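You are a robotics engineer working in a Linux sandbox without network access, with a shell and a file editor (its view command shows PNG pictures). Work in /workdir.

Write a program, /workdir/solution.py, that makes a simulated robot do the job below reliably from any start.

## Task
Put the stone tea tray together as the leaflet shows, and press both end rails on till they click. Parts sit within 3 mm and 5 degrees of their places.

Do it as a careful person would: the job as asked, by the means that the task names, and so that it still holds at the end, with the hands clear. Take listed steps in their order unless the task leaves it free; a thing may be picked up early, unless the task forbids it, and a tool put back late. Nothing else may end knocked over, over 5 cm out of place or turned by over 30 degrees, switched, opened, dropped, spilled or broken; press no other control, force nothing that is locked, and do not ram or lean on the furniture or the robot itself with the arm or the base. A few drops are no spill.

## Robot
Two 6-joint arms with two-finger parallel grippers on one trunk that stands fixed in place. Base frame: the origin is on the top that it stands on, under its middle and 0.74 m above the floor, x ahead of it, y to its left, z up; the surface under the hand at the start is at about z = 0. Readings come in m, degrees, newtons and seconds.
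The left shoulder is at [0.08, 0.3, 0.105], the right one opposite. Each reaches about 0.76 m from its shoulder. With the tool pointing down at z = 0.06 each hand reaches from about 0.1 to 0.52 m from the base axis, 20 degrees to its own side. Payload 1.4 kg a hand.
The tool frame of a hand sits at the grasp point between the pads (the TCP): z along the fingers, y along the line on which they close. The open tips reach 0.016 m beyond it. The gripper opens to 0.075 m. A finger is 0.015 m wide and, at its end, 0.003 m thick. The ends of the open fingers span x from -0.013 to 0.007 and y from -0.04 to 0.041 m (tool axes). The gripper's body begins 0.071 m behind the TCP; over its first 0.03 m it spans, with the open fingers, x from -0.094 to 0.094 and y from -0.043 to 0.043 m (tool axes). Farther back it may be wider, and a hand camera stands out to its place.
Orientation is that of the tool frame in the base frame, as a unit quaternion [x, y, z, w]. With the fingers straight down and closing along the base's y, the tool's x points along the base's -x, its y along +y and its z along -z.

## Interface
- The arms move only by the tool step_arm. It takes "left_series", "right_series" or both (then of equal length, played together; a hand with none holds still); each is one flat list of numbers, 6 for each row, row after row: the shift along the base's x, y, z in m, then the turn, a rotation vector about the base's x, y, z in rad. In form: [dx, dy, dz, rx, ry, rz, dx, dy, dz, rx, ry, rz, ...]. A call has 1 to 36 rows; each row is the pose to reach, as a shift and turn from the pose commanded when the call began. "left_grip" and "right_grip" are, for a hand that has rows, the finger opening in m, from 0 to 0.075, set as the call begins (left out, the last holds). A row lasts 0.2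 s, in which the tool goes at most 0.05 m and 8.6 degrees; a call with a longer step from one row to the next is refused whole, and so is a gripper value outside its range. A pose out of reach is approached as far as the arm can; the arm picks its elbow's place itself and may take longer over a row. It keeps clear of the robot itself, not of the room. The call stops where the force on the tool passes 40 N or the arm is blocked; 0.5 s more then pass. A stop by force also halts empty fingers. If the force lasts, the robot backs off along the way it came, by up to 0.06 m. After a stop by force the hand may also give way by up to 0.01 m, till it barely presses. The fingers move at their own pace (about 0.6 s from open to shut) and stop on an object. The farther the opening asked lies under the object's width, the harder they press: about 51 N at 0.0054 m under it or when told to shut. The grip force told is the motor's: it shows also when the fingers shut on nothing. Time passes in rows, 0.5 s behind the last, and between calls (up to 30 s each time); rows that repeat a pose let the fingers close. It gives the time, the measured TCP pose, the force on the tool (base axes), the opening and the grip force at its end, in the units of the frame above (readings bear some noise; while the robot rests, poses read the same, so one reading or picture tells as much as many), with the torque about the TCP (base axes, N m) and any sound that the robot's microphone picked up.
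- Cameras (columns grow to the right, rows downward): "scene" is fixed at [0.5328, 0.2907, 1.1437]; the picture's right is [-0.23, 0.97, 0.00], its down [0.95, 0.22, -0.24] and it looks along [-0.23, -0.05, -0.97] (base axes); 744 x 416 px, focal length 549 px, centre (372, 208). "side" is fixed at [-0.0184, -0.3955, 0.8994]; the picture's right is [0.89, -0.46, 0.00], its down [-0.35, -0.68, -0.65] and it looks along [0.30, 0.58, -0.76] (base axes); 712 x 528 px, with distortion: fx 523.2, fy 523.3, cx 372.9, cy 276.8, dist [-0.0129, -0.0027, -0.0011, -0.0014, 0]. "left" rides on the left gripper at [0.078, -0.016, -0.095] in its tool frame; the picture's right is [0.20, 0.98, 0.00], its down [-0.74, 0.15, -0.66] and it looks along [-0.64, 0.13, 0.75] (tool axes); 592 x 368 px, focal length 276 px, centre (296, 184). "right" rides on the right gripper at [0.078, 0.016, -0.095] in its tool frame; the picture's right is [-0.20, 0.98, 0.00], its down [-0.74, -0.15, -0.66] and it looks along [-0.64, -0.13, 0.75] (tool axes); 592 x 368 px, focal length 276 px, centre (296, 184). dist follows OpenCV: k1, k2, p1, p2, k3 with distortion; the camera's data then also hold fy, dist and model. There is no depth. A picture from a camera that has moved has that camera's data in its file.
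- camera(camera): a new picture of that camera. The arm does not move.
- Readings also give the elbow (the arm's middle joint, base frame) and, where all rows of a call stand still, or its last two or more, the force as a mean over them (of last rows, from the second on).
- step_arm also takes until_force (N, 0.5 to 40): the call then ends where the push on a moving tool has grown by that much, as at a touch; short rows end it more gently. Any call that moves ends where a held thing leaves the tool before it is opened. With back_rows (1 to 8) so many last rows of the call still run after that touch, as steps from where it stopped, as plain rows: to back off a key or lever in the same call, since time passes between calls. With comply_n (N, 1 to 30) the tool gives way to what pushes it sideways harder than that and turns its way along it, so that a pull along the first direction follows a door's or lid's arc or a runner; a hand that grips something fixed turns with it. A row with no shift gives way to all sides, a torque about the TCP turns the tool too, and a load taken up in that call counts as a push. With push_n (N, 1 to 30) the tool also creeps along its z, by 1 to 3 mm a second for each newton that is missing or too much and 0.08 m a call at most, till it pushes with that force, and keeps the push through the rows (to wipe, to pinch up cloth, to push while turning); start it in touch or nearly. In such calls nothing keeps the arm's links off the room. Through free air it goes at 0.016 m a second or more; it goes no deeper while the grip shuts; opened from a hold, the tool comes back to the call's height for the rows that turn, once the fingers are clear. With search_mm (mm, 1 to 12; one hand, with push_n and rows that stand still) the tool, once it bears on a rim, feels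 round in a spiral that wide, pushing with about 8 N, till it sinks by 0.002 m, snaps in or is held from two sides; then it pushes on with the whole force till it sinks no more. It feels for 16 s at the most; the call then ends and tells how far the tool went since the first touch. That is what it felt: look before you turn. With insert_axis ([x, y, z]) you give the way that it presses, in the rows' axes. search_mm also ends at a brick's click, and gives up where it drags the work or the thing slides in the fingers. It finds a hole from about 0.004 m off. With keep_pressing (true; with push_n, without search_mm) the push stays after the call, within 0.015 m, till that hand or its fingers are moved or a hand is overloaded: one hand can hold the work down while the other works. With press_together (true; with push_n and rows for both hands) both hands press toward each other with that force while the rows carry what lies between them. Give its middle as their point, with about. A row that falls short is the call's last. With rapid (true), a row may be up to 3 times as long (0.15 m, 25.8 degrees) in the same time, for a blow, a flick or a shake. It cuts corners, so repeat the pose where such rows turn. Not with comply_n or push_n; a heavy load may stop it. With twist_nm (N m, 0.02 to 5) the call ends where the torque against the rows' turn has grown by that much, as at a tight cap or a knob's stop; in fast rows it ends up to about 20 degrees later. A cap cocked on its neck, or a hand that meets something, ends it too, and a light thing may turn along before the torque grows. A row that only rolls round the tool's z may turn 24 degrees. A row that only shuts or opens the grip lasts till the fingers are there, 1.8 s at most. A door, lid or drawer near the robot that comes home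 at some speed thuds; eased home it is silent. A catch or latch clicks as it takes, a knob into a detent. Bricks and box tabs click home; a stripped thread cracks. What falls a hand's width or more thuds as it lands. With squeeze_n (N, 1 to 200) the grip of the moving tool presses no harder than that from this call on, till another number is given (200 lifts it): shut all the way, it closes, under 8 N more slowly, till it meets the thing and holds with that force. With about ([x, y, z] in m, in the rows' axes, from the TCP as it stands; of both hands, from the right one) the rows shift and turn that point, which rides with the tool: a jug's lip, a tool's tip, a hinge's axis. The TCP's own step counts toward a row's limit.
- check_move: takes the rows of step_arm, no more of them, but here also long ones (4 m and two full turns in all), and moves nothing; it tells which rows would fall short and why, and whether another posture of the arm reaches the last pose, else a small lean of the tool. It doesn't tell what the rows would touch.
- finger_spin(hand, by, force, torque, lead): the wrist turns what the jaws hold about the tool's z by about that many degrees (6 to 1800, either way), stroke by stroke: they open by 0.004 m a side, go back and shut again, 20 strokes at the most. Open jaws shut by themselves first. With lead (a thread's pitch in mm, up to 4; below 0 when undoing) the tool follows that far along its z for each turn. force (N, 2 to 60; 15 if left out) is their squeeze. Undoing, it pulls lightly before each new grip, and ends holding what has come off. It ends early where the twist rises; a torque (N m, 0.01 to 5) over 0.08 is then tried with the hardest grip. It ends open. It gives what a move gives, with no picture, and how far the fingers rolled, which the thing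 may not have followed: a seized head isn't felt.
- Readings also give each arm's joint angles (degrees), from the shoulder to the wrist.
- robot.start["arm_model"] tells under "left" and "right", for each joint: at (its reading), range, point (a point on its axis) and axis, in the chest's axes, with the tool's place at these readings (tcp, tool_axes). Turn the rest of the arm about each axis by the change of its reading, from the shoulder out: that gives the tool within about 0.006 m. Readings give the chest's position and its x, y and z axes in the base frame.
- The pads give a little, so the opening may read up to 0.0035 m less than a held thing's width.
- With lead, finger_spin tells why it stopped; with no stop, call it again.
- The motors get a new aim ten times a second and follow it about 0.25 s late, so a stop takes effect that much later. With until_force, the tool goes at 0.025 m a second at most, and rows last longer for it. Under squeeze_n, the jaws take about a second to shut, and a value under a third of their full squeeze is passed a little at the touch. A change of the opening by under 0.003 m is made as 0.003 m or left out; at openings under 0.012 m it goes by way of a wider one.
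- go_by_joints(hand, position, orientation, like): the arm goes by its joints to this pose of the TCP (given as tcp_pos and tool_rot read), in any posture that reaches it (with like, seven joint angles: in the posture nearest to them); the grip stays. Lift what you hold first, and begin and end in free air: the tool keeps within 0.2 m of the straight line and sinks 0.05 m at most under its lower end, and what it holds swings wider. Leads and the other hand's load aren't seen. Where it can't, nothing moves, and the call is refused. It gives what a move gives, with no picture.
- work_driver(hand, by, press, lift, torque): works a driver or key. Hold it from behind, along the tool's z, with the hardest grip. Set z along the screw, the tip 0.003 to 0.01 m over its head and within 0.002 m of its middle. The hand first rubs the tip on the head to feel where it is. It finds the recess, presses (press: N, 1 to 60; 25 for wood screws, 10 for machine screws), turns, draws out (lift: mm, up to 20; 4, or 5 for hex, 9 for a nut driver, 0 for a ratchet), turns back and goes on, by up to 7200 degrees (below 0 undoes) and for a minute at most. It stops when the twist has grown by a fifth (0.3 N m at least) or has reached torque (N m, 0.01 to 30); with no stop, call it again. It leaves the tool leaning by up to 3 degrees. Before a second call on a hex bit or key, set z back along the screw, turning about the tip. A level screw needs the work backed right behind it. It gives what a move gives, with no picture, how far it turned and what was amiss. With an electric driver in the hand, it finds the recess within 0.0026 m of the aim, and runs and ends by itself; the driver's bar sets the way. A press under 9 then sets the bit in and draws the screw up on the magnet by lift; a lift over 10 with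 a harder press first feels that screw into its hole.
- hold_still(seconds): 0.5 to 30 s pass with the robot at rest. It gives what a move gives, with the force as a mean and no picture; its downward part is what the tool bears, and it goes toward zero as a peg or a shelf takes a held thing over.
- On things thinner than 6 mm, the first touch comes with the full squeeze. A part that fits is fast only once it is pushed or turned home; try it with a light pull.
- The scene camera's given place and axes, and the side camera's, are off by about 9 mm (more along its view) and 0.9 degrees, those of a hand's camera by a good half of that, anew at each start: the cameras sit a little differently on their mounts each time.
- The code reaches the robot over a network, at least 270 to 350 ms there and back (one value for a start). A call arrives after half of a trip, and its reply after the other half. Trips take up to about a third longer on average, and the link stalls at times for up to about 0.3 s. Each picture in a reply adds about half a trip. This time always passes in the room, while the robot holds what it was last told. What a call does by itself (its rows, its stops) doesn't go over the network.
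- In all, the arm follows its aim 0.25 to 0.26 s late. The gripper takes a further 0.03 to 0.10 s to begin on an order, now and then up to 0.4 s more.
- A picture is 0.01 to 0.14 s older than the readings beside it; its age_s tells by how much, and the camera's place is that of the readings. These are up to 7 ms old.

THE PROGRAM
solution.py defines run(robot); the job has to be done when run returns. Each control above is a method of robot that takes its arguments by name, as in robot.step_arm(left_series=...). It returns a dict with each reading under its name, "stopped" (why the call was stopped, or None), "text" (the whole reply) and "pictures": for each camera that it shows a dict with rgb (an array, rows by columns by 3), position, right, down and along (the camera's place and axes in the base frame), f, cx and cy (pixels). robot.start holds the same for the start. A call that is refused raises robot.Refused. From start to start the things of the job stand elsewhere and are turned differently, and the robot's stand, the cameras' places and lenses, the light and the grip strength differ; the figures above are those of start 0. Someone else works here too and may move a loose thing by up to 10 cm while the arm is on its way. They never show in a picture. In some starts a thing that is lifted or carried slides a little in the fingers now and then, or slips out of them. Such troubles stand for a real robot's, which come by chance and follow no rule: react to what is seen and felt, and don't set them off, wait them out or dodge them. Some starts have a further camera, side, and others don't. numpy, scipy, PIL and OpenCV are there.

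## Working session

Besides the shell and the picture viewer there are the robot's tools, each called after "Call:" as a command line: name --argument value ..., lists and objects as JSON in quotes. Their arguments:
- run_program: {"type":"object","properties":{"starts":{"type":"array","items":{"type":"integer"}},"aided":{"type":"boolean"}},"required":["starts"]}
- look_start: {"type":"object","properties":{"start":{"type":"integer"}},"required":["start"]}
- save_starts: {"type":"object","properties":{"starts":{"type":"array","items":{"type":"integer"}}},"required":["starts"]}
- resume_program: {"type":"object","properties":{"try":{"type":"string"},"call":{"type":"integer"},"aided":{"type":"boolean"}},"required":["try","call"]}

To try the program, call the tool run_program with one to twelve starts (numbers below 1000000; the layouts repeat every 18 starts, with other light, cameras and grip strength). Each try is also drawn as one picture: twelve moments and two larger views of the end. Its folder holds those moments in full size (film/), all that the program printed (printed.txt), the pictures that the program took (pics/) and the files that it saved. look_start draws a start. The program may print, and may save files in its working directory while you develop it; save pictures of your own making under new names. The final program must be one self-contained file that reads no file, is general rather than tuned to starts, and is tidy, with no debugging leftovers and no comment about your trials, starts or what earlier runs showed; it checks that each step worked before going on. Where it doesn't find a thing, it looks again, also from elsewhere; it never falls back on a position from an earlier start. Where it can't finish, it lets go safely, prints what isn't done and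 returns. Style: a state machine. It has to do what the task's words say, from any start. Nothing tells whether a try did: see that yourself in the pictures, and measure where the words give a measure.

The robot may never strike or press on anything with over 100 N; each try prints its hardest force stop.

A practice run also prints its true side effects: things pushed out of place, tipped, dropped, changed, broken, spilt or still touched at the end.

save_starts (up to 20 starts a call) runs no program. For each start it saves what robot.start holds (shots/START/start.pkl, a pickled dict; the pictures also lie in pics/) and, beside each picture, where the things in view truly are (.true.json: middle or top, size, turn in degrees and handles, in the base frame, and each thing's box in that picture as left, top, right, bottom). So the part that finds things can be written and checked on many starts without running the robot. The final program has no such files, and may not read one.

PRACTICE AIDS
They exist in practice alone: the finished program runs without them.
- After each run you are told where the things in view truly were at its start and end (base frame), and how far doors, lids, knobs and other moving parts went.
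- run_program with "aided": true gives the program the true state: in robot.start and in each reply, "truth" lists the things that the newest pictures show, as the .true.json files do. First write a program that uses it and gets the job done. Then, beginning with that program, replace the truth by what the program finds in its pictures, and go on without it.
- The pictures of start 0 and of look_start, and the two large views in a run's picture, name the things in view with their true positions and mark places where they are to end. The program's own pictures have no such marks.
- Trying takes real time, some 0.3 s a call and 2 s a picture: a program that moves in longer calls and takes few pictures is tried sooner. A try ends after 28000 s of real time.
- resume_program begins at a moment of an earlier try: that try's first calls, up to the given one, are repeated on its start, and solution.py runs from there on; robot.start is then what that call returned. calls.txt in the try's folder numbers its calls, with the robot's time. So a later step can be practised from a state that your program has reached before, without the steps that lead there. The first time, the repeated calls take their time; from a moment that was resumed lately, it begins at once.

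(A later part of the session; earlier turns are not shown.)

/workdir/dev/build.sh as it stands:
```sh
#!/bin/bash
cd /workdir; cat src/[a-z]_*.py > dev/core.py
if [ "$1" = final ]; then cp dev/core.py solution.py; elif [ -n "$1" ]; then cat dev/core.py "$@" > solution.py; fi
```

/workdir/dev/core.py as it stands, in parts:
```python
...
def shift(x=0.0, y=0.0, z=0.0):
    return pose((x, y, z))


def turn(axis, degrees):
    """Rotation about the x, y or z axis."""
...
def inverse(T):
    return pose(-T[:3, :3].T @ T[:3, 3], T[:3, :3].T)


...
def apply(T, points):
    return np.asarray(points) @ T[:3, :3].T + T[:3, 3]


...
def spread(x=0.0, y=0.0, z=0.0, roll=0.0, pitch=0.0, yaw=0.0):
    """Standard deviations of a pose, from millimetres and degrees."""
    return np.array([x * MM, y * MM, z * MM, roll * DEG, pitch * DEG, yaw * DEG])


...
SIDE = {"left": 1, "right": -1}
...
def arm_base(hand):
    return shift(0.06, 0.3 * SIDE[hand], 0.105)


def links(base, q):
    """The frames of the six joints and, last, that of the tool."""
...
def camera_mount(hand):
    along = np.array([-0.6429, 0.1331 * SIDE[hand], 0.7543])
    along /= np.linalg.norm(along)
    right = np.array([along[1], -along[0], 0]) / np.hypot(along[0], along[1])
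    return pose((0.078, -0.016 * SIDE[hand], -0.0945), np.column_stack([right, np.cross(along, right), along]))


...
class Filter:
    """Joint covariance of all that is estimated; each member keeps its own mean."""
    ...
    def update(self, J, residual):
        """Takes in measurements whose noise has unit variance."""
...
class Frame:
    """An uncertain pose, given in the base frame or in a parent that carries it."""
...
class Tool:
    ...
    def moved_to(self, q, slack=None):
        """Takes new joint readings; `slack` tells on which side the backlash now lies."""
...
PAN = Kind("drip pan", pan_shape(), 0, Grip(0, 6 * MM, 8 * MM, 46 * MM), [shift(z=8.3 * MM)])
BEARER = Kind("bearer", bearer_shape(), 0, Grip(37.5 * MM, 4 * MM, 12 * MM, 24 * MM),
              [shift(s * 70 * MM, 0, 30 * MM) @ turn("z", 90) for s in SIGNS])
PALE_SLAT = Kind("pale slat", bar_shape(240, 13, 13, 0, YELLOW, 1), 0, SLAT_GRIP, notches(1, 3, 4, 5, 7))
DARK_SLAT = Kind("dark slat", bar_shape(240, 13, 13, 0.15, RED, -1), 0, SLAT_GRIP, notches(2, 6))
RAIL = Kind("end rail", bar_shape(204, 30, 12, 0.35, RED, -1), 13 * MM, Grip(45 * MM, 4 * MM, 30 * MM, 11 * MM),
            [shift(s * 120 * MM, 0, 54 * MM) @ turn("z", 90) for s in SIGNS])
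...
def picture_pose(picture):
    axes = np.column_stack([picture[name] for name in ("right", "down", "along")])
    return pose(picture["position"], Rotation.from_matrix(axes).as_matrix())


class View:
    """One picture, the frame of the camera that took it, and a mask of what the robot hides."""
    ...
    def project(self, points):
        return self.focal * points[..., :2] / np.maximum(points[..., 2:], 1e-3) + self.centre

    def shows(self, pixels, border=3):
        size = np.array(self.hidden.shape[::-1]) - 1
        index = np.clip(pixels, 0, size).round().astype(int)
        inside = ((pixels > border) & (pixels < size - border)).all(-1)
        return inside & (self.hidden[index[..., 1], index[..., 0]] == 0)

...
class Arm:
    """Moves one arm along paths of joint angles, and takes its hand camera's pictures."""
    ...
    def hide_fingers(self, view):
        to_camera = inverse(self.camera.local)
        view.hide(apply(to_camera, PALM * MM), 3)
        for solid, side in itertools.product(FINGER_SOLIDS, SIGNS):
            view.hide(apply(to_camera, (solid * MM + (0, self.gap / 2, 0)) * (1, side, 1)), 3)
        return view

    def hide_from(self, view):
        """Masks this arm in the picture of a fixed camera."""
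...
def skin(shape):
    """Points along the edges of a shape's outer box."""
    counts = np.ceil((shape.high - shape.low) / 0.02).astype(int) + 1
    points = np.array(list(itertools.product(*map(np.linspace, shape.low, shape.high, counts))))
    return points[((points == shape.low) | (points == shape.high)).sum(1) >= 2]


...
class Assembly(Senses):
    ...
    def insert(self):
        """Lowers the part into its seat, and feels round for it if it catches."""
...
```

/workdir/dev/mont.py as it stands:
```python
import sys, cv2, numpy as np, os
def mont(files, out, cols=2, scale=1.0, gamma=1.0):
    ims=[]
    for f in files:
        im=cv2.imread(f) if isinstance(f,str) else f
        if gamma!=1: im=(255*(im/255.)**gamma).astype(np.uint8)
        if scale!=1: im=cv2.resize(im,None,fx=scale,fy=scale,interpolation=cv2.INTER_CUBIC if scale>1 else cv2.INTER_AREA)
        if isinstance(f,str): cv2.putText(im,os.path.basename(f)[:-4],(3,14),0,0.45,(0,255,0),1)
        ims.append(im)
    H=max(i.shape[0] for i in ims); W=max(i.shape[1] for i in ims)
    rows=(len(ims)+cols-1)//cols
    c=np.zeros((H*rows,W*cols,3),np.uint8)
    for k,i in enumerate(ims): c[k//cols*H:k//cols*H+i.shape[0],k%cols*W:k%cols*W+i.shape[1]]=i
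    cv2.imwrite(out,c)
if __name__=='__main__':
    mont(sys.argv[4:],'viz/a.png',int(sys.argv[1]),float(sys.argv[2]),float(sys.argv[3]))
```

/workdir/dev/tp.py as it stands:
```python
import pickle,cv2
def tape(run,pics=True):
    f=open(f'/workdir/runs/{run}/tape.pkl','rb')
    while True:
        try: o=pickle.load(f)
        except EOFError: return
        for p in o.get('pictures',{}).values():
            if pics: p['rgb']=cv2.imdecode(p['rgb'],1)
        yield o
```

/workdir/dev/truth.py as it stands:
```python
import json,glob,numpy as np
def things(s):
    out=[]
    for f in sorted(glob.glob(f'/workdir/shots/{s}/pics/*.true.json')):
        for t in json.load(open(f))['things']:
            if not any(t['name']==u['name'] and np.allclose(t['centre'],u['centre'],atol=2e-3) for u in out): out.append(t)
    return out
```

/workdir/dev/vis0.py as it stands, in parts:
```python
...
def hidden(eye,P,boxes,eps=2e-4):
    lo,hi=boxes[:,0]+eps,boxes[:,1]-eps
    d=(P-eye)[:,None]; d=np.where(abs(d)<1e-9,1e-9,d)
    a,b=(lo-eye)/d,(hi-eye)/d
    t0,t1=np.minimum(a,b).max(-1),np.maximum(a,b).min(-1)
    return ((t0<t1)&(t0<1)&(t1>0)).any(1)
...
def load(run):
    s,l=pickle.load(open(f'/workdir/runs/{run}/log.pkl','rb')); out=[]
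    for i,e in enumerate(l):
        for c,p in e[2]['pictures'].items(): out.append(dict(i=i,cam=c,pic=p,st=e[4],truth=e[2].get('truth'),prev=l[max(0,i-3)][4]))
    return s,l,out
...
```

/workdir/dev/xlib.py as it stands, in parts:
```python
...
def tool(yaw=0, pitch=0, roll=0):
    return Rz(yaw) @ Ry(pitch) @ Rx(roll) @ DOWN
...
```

View /workdir/viz/a.png

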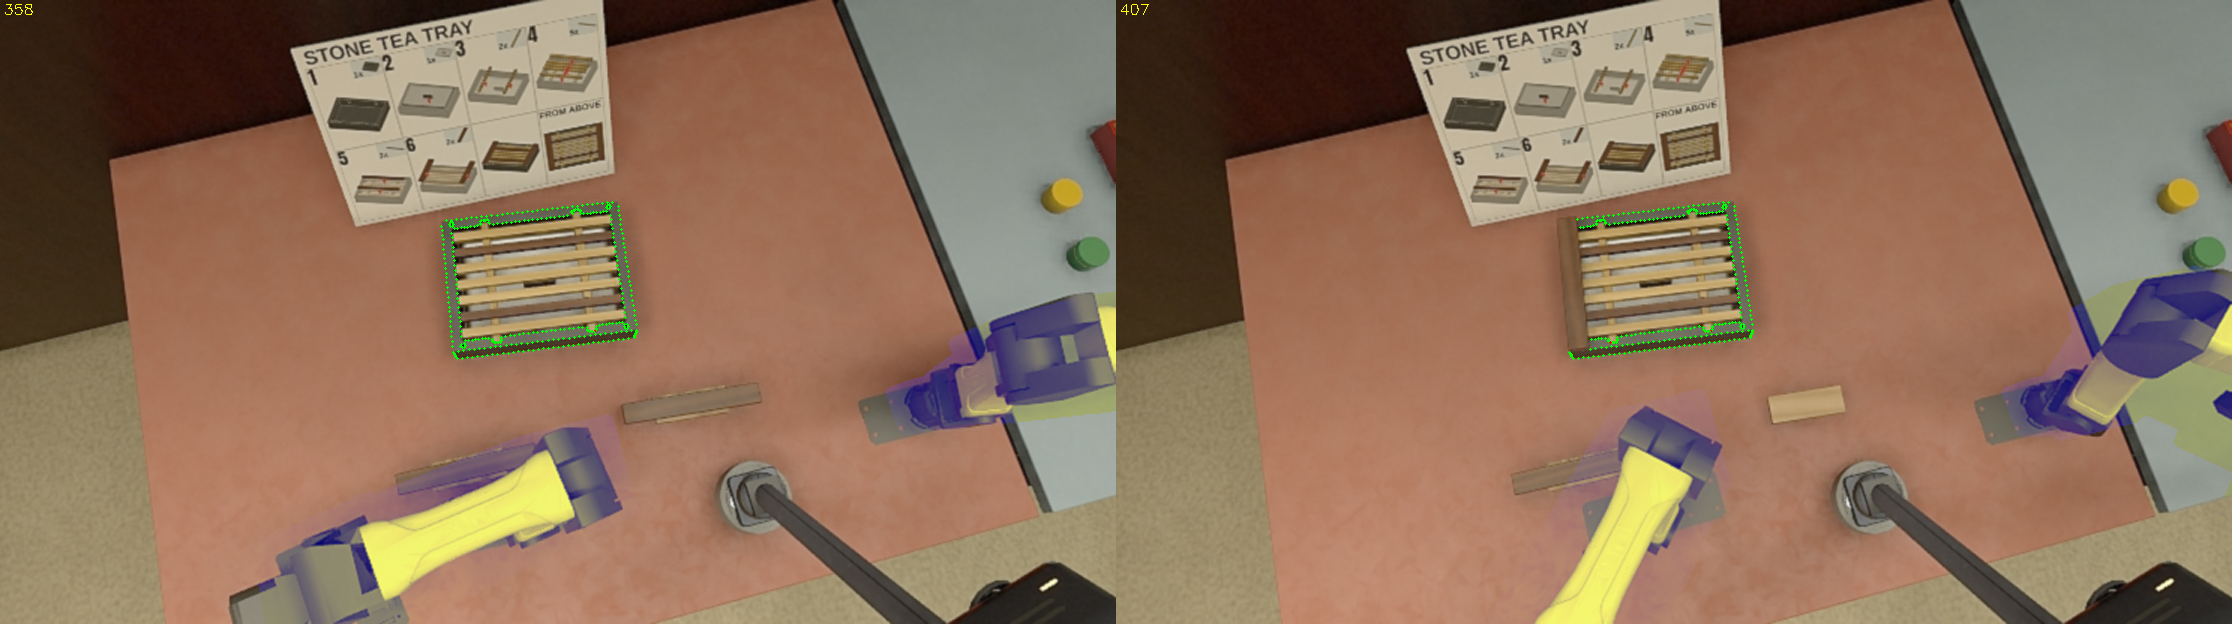

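```bash
cd /workdir && dev/build.sh && cat > /tmp/park.py <<'E'
import sys; sys.path.insert(0,'/workdir/dev')
from core import *
import pickle
from truth import things
class R: pass
KN={k.name:k for k in (PAN,PALE_SLAT,DARK_SLAT,RAIL)}; KN.update({'notched bearer':BEARER})
cands=[(100,-15.7,96.3,84.4),(125,15,60,84),(125,25,60,80),(140,25,60,80),(115,25,60,80),(145,15,70,80),(145,35,50,80)]
res={c:[] for c in cands}
for s in range(36):
    r=R(); r.start=pickle.load(open(f'shots/{s}/start.pkl','rb')); F=Filter(); arms=[Arm(r,F,h) for h in SIDE]
    p=r.start['pictures']['scene']; cam=Frame(F,picture_pose(p),spread())
    T=[(KN[t['name']],shift(*t['centre'][:2],KN[t['name']].rest)@turn('z',t['yaw']+(90 if KN[t['name']] in(BEARER,RAIL) else 0))) for t in things(s) if t['name'] in KN]
    for c in cands:
        v=View(p,cam)
        for a in arms: a.tool.moved_to(np.array([c[0]*SIDE[a.hand],*c[1:],0,0.])); a.hide_from(v)
        res[c].append(max(1-v.shows(v.project(apply(inverse(cam.world)@X,skin(k.shape)))).mean() for k,X in T))
for c in cands: print(c,links(arm_base('left'),np.array([*c,0,0.]))[6][:3,3].round(2),' '.join('%2d'%(100*x) for x in res[c]))
E
python3 /tmp/park.py
```

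```text
(100, -15.7, 96.3, 84.4) [0.03 0.5  0.21]  0 100 67 15  0  0 71 100  0 67  0  0  0 50 11  0  0 26 100 53 38  4  0  0 48  0 44 100  0  0 80  0  0  0 11  0
(125, 15, 60, 84) [-0.14  0.59  0.24]  0 84  0  0  0  0  1  0  0  0  0  0  0  0  0  0  0  0  0  0  0  0  0  0  0  0  0  0  0  0  0  0  0  0  0  0
(125, 25, 60, 80) [-0.16  0.62  0.18]  0 40  0  0  0  0  0  0  0  0  0  0  0  0  0  0  0  0  0  0  0  0  0  0  0  0  0  0  0  0  0  0  0  0  0  0
(140, 25, 60, 80) [-0.24  0.55  0.18]  0  0  0  0  0  0  0  0  0  0  0  0  0  0  0  0  0  0  0  0  0  0  0  0  0  0  0  0  0  0  0  0  0  0  0  0
(115, 25, 60, 80) [-0.1   0.65  0.18]  0 69  0  0  0  0  0  0  0  0  0  0  0  0  0  0  0  0  0  0  0  0  0  0  0  0  0  0  0  0  0  0  0  0  0  0
(145, 15, 70, 80) [-0.22  0.5   0.2 ]  0 32  0  0  0  0  0  0  0  0  0  0  0  0  0  0  0  0  0  0  0  0  0  0  0  0  0  0  0  0  0  0  0  0  0  0
(145, 35, 50, 80) [-0.29  0.55  0.16]  0  0  0  0  0  0  0  0  0  0  0  0  0  0  0  0  0  0  0  0  0  0  0  0  0  0  0  0  0  0  0  0  0  0  0  0
```

```bash
cd /workdir && python3 - <<'E'
import sys; sys.path.insert(0,'dev')
from core import *
import pickle
from mont import mont
ims=[]
for s in (11,16,5,19,31,4,32,28,29,25,6,13):
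    st=pickle.load(open(f'shots/{s}/start.pkl','rb')); p=st['pictures']['scene']; v=View(p,None); im=p['rgb'][...,::-1].copy()
    for y in (.55,-.55):
        for z in (0,.18):
            px=v.project(apply(inverse(picture_pose(p)),np.array([[-.24,y,z]])))[0]; cv2.circle(im,tuple(px.astype(int).tolist()),6,(0,255*(z>0),255),2)
    cv2.putText(im,str(s),(3,24),0,.9,(0,255,255),2); ims.append(cv2.resize(im,None,fx=.55,fy=.55,interpolation=cv2.INTER_AREA))
mont(ims,'viz/a.png',4)
E
```

```text
(no output)
```

View /workdir/viz/a.png

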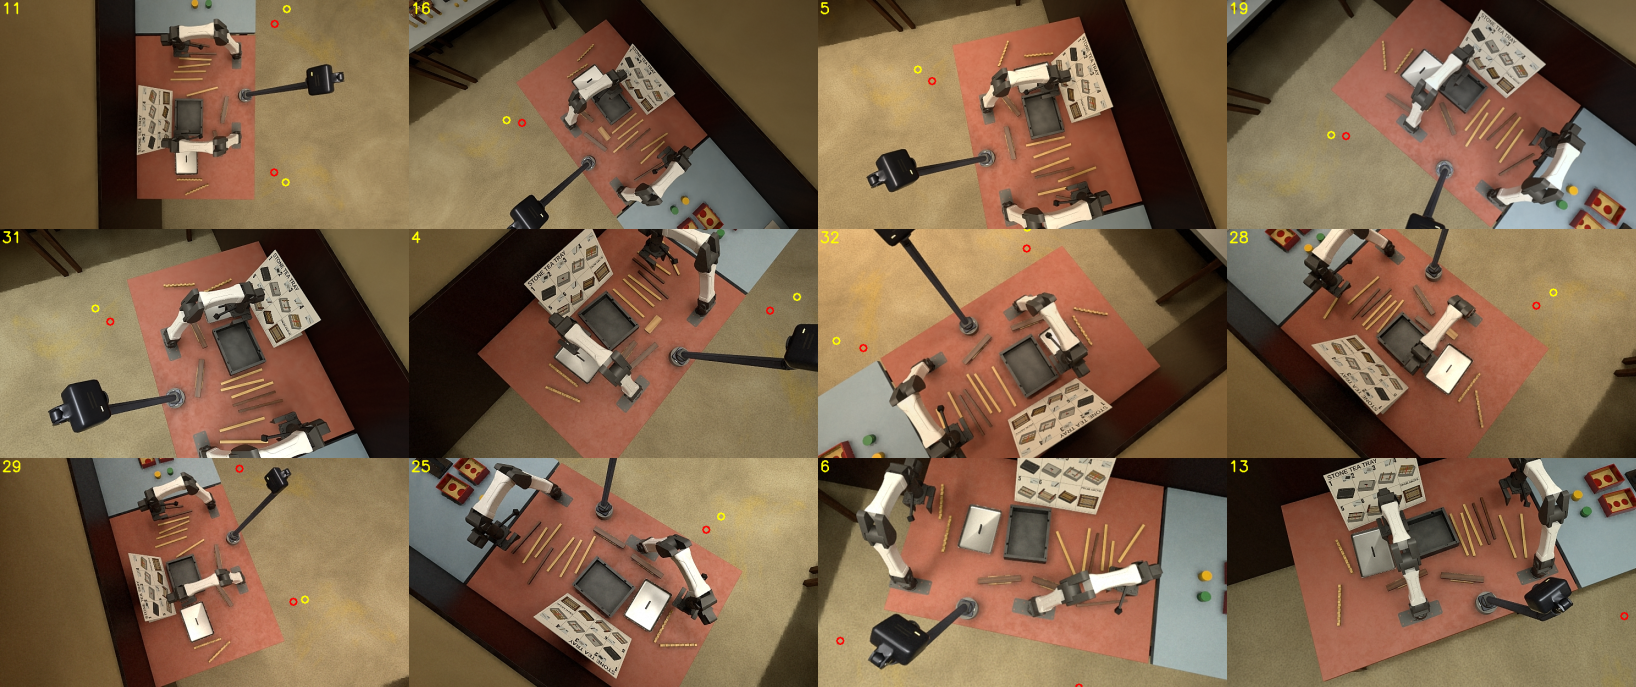

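```bash
cd /workdir && grep -n "ALIGN" -A1 runs/013_start2/log.txt | grep -E "slat|bearer|rail|pan" | awk '{print $1,$3,$4}' | tr '\n' ';' ; cat > /tmp/palm.py <<'E'
import sys; sys.path.insert(0,'/workdir/dev')
from core import *
from tp import tape
from mont import mont
ims=[]
for run,ns in (('014_start5',(24,32)),('013_start2',tuple(map(int,sys.argv[1:])))):
  for n,o in enumerate(tape(run)):
    if 'left_finger_gap' in o: gap=o['left_finger_gap']
    if n in ns:
        class A: pass
        a=A(); a.gap=gap; a.camera=A(); a.camera.local=camera_mount('left'); v=View(o['pictures']['left'],None); Arm.hide_fingers(a,v)
        im=(255*(v.image[...,::-1].clip(0,255)/255.)**.55).astype('u1')[150:,150:450]; h=v.hidden[150:,150:450]; im=cv2.resize(im,None,fx=2.5,fy=2.5,interpolation=cv2.INTER_CUBIC); h=cv2.resize(h,None,fx=2.5,fy=2.5,interpolation=0)
        cv2.drawContours(im,cv2.findContours(h,cv2.RETR_LIST,cv2.CHAIN_APPROX_NONE)[0],-1,(255,0,0),1); ims.append(im)
mont(ims,'/workdir/viz/a.png',2)
E
python3 /tmp/palm.py $(grep "ALIGN" -A1 runs/013_start2/log.txt | grep -E "pale|bearer" | awk '{print $1}' | sed -n '1p;4p')
```

```text
25-35 drip pan;68-68 bearer OK;99-94 bearer OK;138-123 pale slat;164-145 pale slat;203-176 pale slat;235-201 pale slat;290-261 pale slat;326-292 dark slat;370-337 dark slat;417-371 end rail;
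```

View /workdir/viz/a.png

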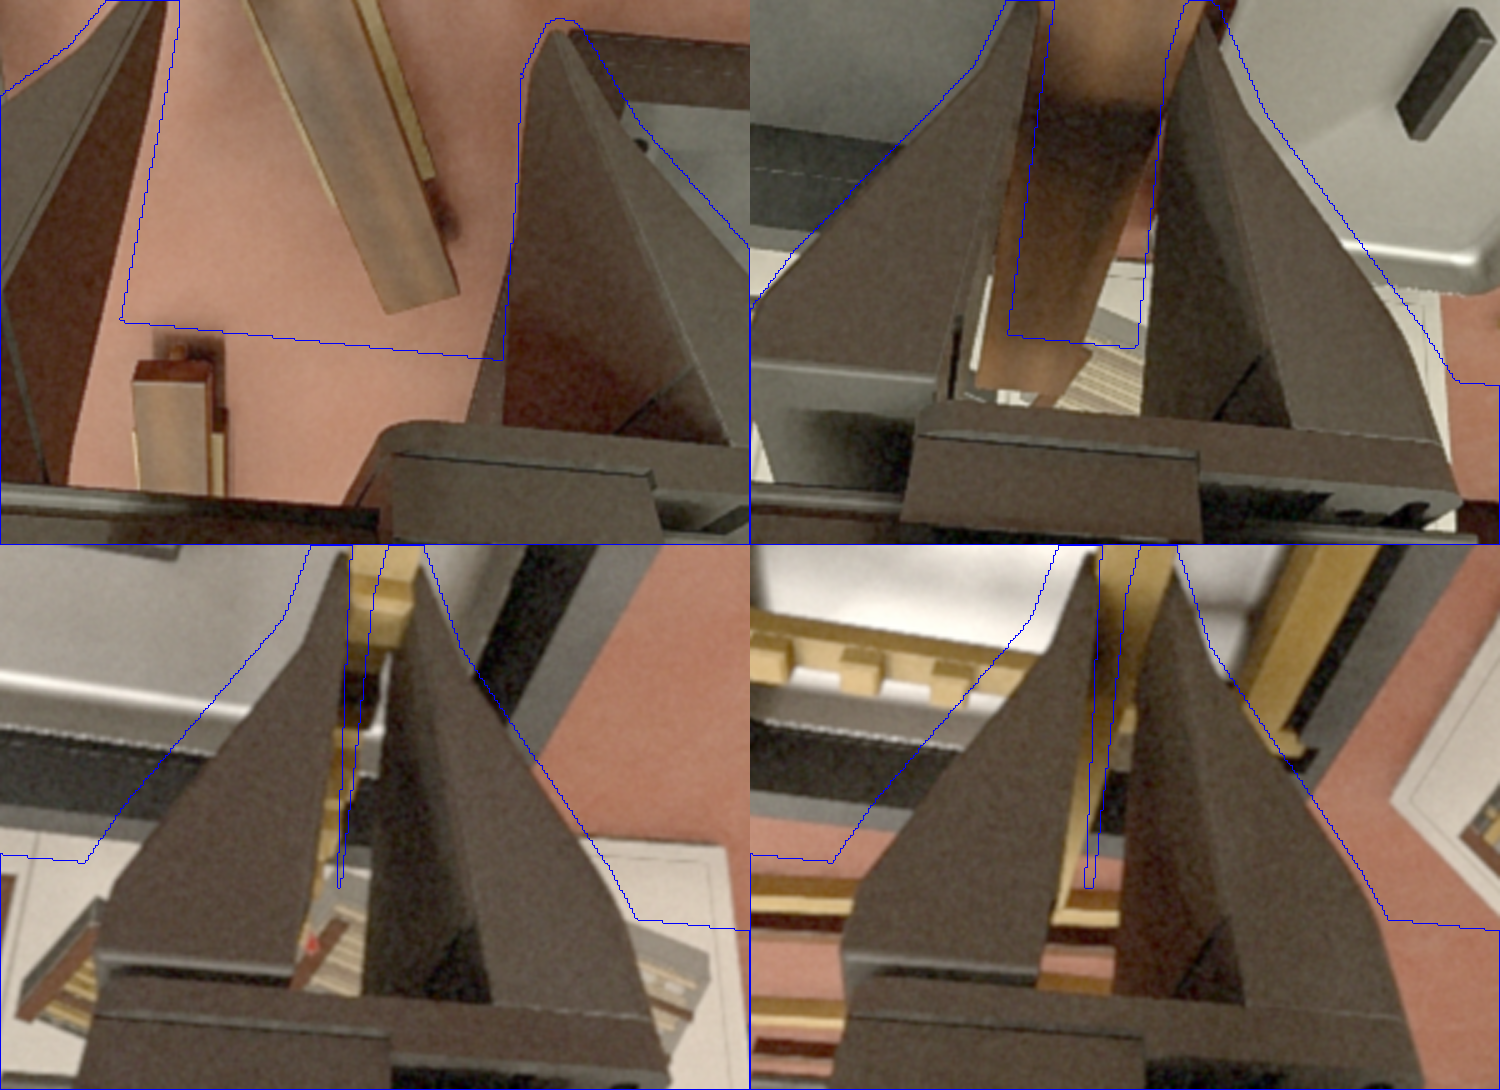

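```bash
cd /workdir && for r in 013_start2 013_start5 013_start11; do echo == $r; awk '/height/{h=$4} /INSPECT/{f=1;next} /CHOOSE|RECOVER/{f=0} f&&!/stone tray/{print "h="h, $0}' runs/$r/log.txt | cut -c1-170; done
```

```text
== 013_start2
h=0.4 56 129     drip pan OK q0.91/1.0/73 [ 1.7 -1.3  0.3  0.9  0.1  0.1] true-est [-0.7  3.9 -0.1  0.4]
h=-0.5 79 174     bearer OK q0.84/0.8/215 q0.85/0.8/216 [ 0.4 -0.1 -0.3  0.   0.   0. ] true-est [-4.6 -0.2  1.9  0.4]
h=-0.2 113 236     bearer OK q0.90/0.9/227 q0.89/0.8/227 [ 0.5 -0.4 -0.1  0.2 -0.1  0.2] true-est [5.8 1.7 1.6 0.3]
h=-0.6 132 276     pale slat OK q0.88/1.0/95 [-0.5 -0.1 -0.1  0.1 -0.   0. ] true-est [ 2.8 -5.8  0.5  0.6]
h=-1.4 160 331     pale slat OK q0.91/1.0/77 [-0.1  0.7 -0.  -0.3  0.   0.1] true-est [ 2.4 -6.7  0.3  0.5]
h=-0.9 189 384     pale slat OK q0.92/1.0/77 [-0.6 -0.7 -0.1  0.2 -0.   0.1] true-est [-3.7  6.8  0.2  0.6]
h=-0.9 214 436     pale slat OK q0.93/1.0/78 [-0.2 -0.7 -0.   0.  -0.  -0. ] true-est [-2.   6.3  0.2  0.7]
h=1.5 279 601     pale slat OK q0.98/1.0/77 [ 0.4  0.  -0.   0.4  0.   0. ] true-est [-0.8  5.4 -0.2  0.3]
h=0.5 308 675     dark slat OK q0.80/1.0/95 q0.83/1.0/95 [ 0.5 -0.7  0.4  0.1 -0.1  0.2] true-est [-0.8  6.2 -0.1  0.2]
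h=-1.5 354 784     dark slat OK q0.87/1.0/77 q0.87/1.0/77 [ 0.2 -0.4 -0.   0.   0.   0.1] true-est [-1.   6.2 -0.1  0.3]
h=0.1 402 901     end rail OK q0.87/0.9/93 q0.86/0.9/94 [-0.6 -0.7  0.2  0.1 -0.  -0. ] true-est [-4.9 -0.3  2.   0.4]
== 013_start5
h=0.3 53 127     drip pan OK q0.83/0.6/69 q0.96/1.0/70 [ 2.3 -0.9 -0.3  0.1  0.7  0.1] true-est [ 5.3 -5.   0.3  0.1]
h=-0.6 75 174     bearer OK q0.88/0.9/215 q0.89/0.9/216 [-0.5 -0.1 -0.4  0.2 -0.  -0.2] true-est [-4.6 -4.9  1.7 -0.7]
h=-0.9 102 224     bearer OK q0.89/0.9/215 q0.90/0.9/216 [-0.1 -0.1 -0.3 -0.1 -0.  -0. ] true-est [5.5 4.2 1.4 0.1]
h=-2.7 139 304     pale slat OK q0.43/0.6/93 q0.98/1.0/94 [-2.1  0.3  4.3  0.6  3.6 -0.3] true-est [ 4.1 -4.9  9.8 -0.6]
h=-2.7 139 304 SETBACK the pale slat lies 12 mm off its seat
== 013_start11
h=0.2 49 126     drip pan OK q0.98/1.0/54 [ 1.2 -0.5  0.5 -0.   0.   0.1] true-est [-2.7 10.1 -0.3 -0.3]
h=-1.0 78 181     bearer OK q0.92/0.9/222 [ 0.4  0.2 -0.3 -0.   0.   0. ] true-est [12.6  0.6  1.9 -0.6]
h=-0.1 102 231     bearer OK q0.87/0.9/208 q0.88/0.9/208 [-0.4 -0.2 -0.2  0.3 -0.  -0.1] true-est [11.6 -0.3  1.4 -0.5]
h=-2.7 134 288     pale slat OK q0.97/1.0/93 [ 0.2 -0.7 -0.2  0.2  0.  -0. ] true-est [-0.8 11.7 -0.  -0.4]
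h=-1.6 196 450     pale slat OK q0.93/1.0/95 [-0.3 -0.5 -0.3  0.1 -0.1 -0.1] true-est [ -0.4 -10.6   0.2  -0.3]
h=-1.7 244 566     pale slat OK q0.89/1.0/95 [-0.4  0.1 -0.3 -0.1 -0.1 -0. ] true-est [ -0.1 -10.6   0.1  -0.3]
h=-1.3 295 687     pale slat OK q0.85/1.0/95 q0.98/1.0/95 [ 0.7  2.7 -4.   7.3  2.2  0.2] true-est [ -0.2 -12.7   5.5  -0.6]
h=-1.3 295 687 SETBACK the pale slat lies 9 mm off its seat
```

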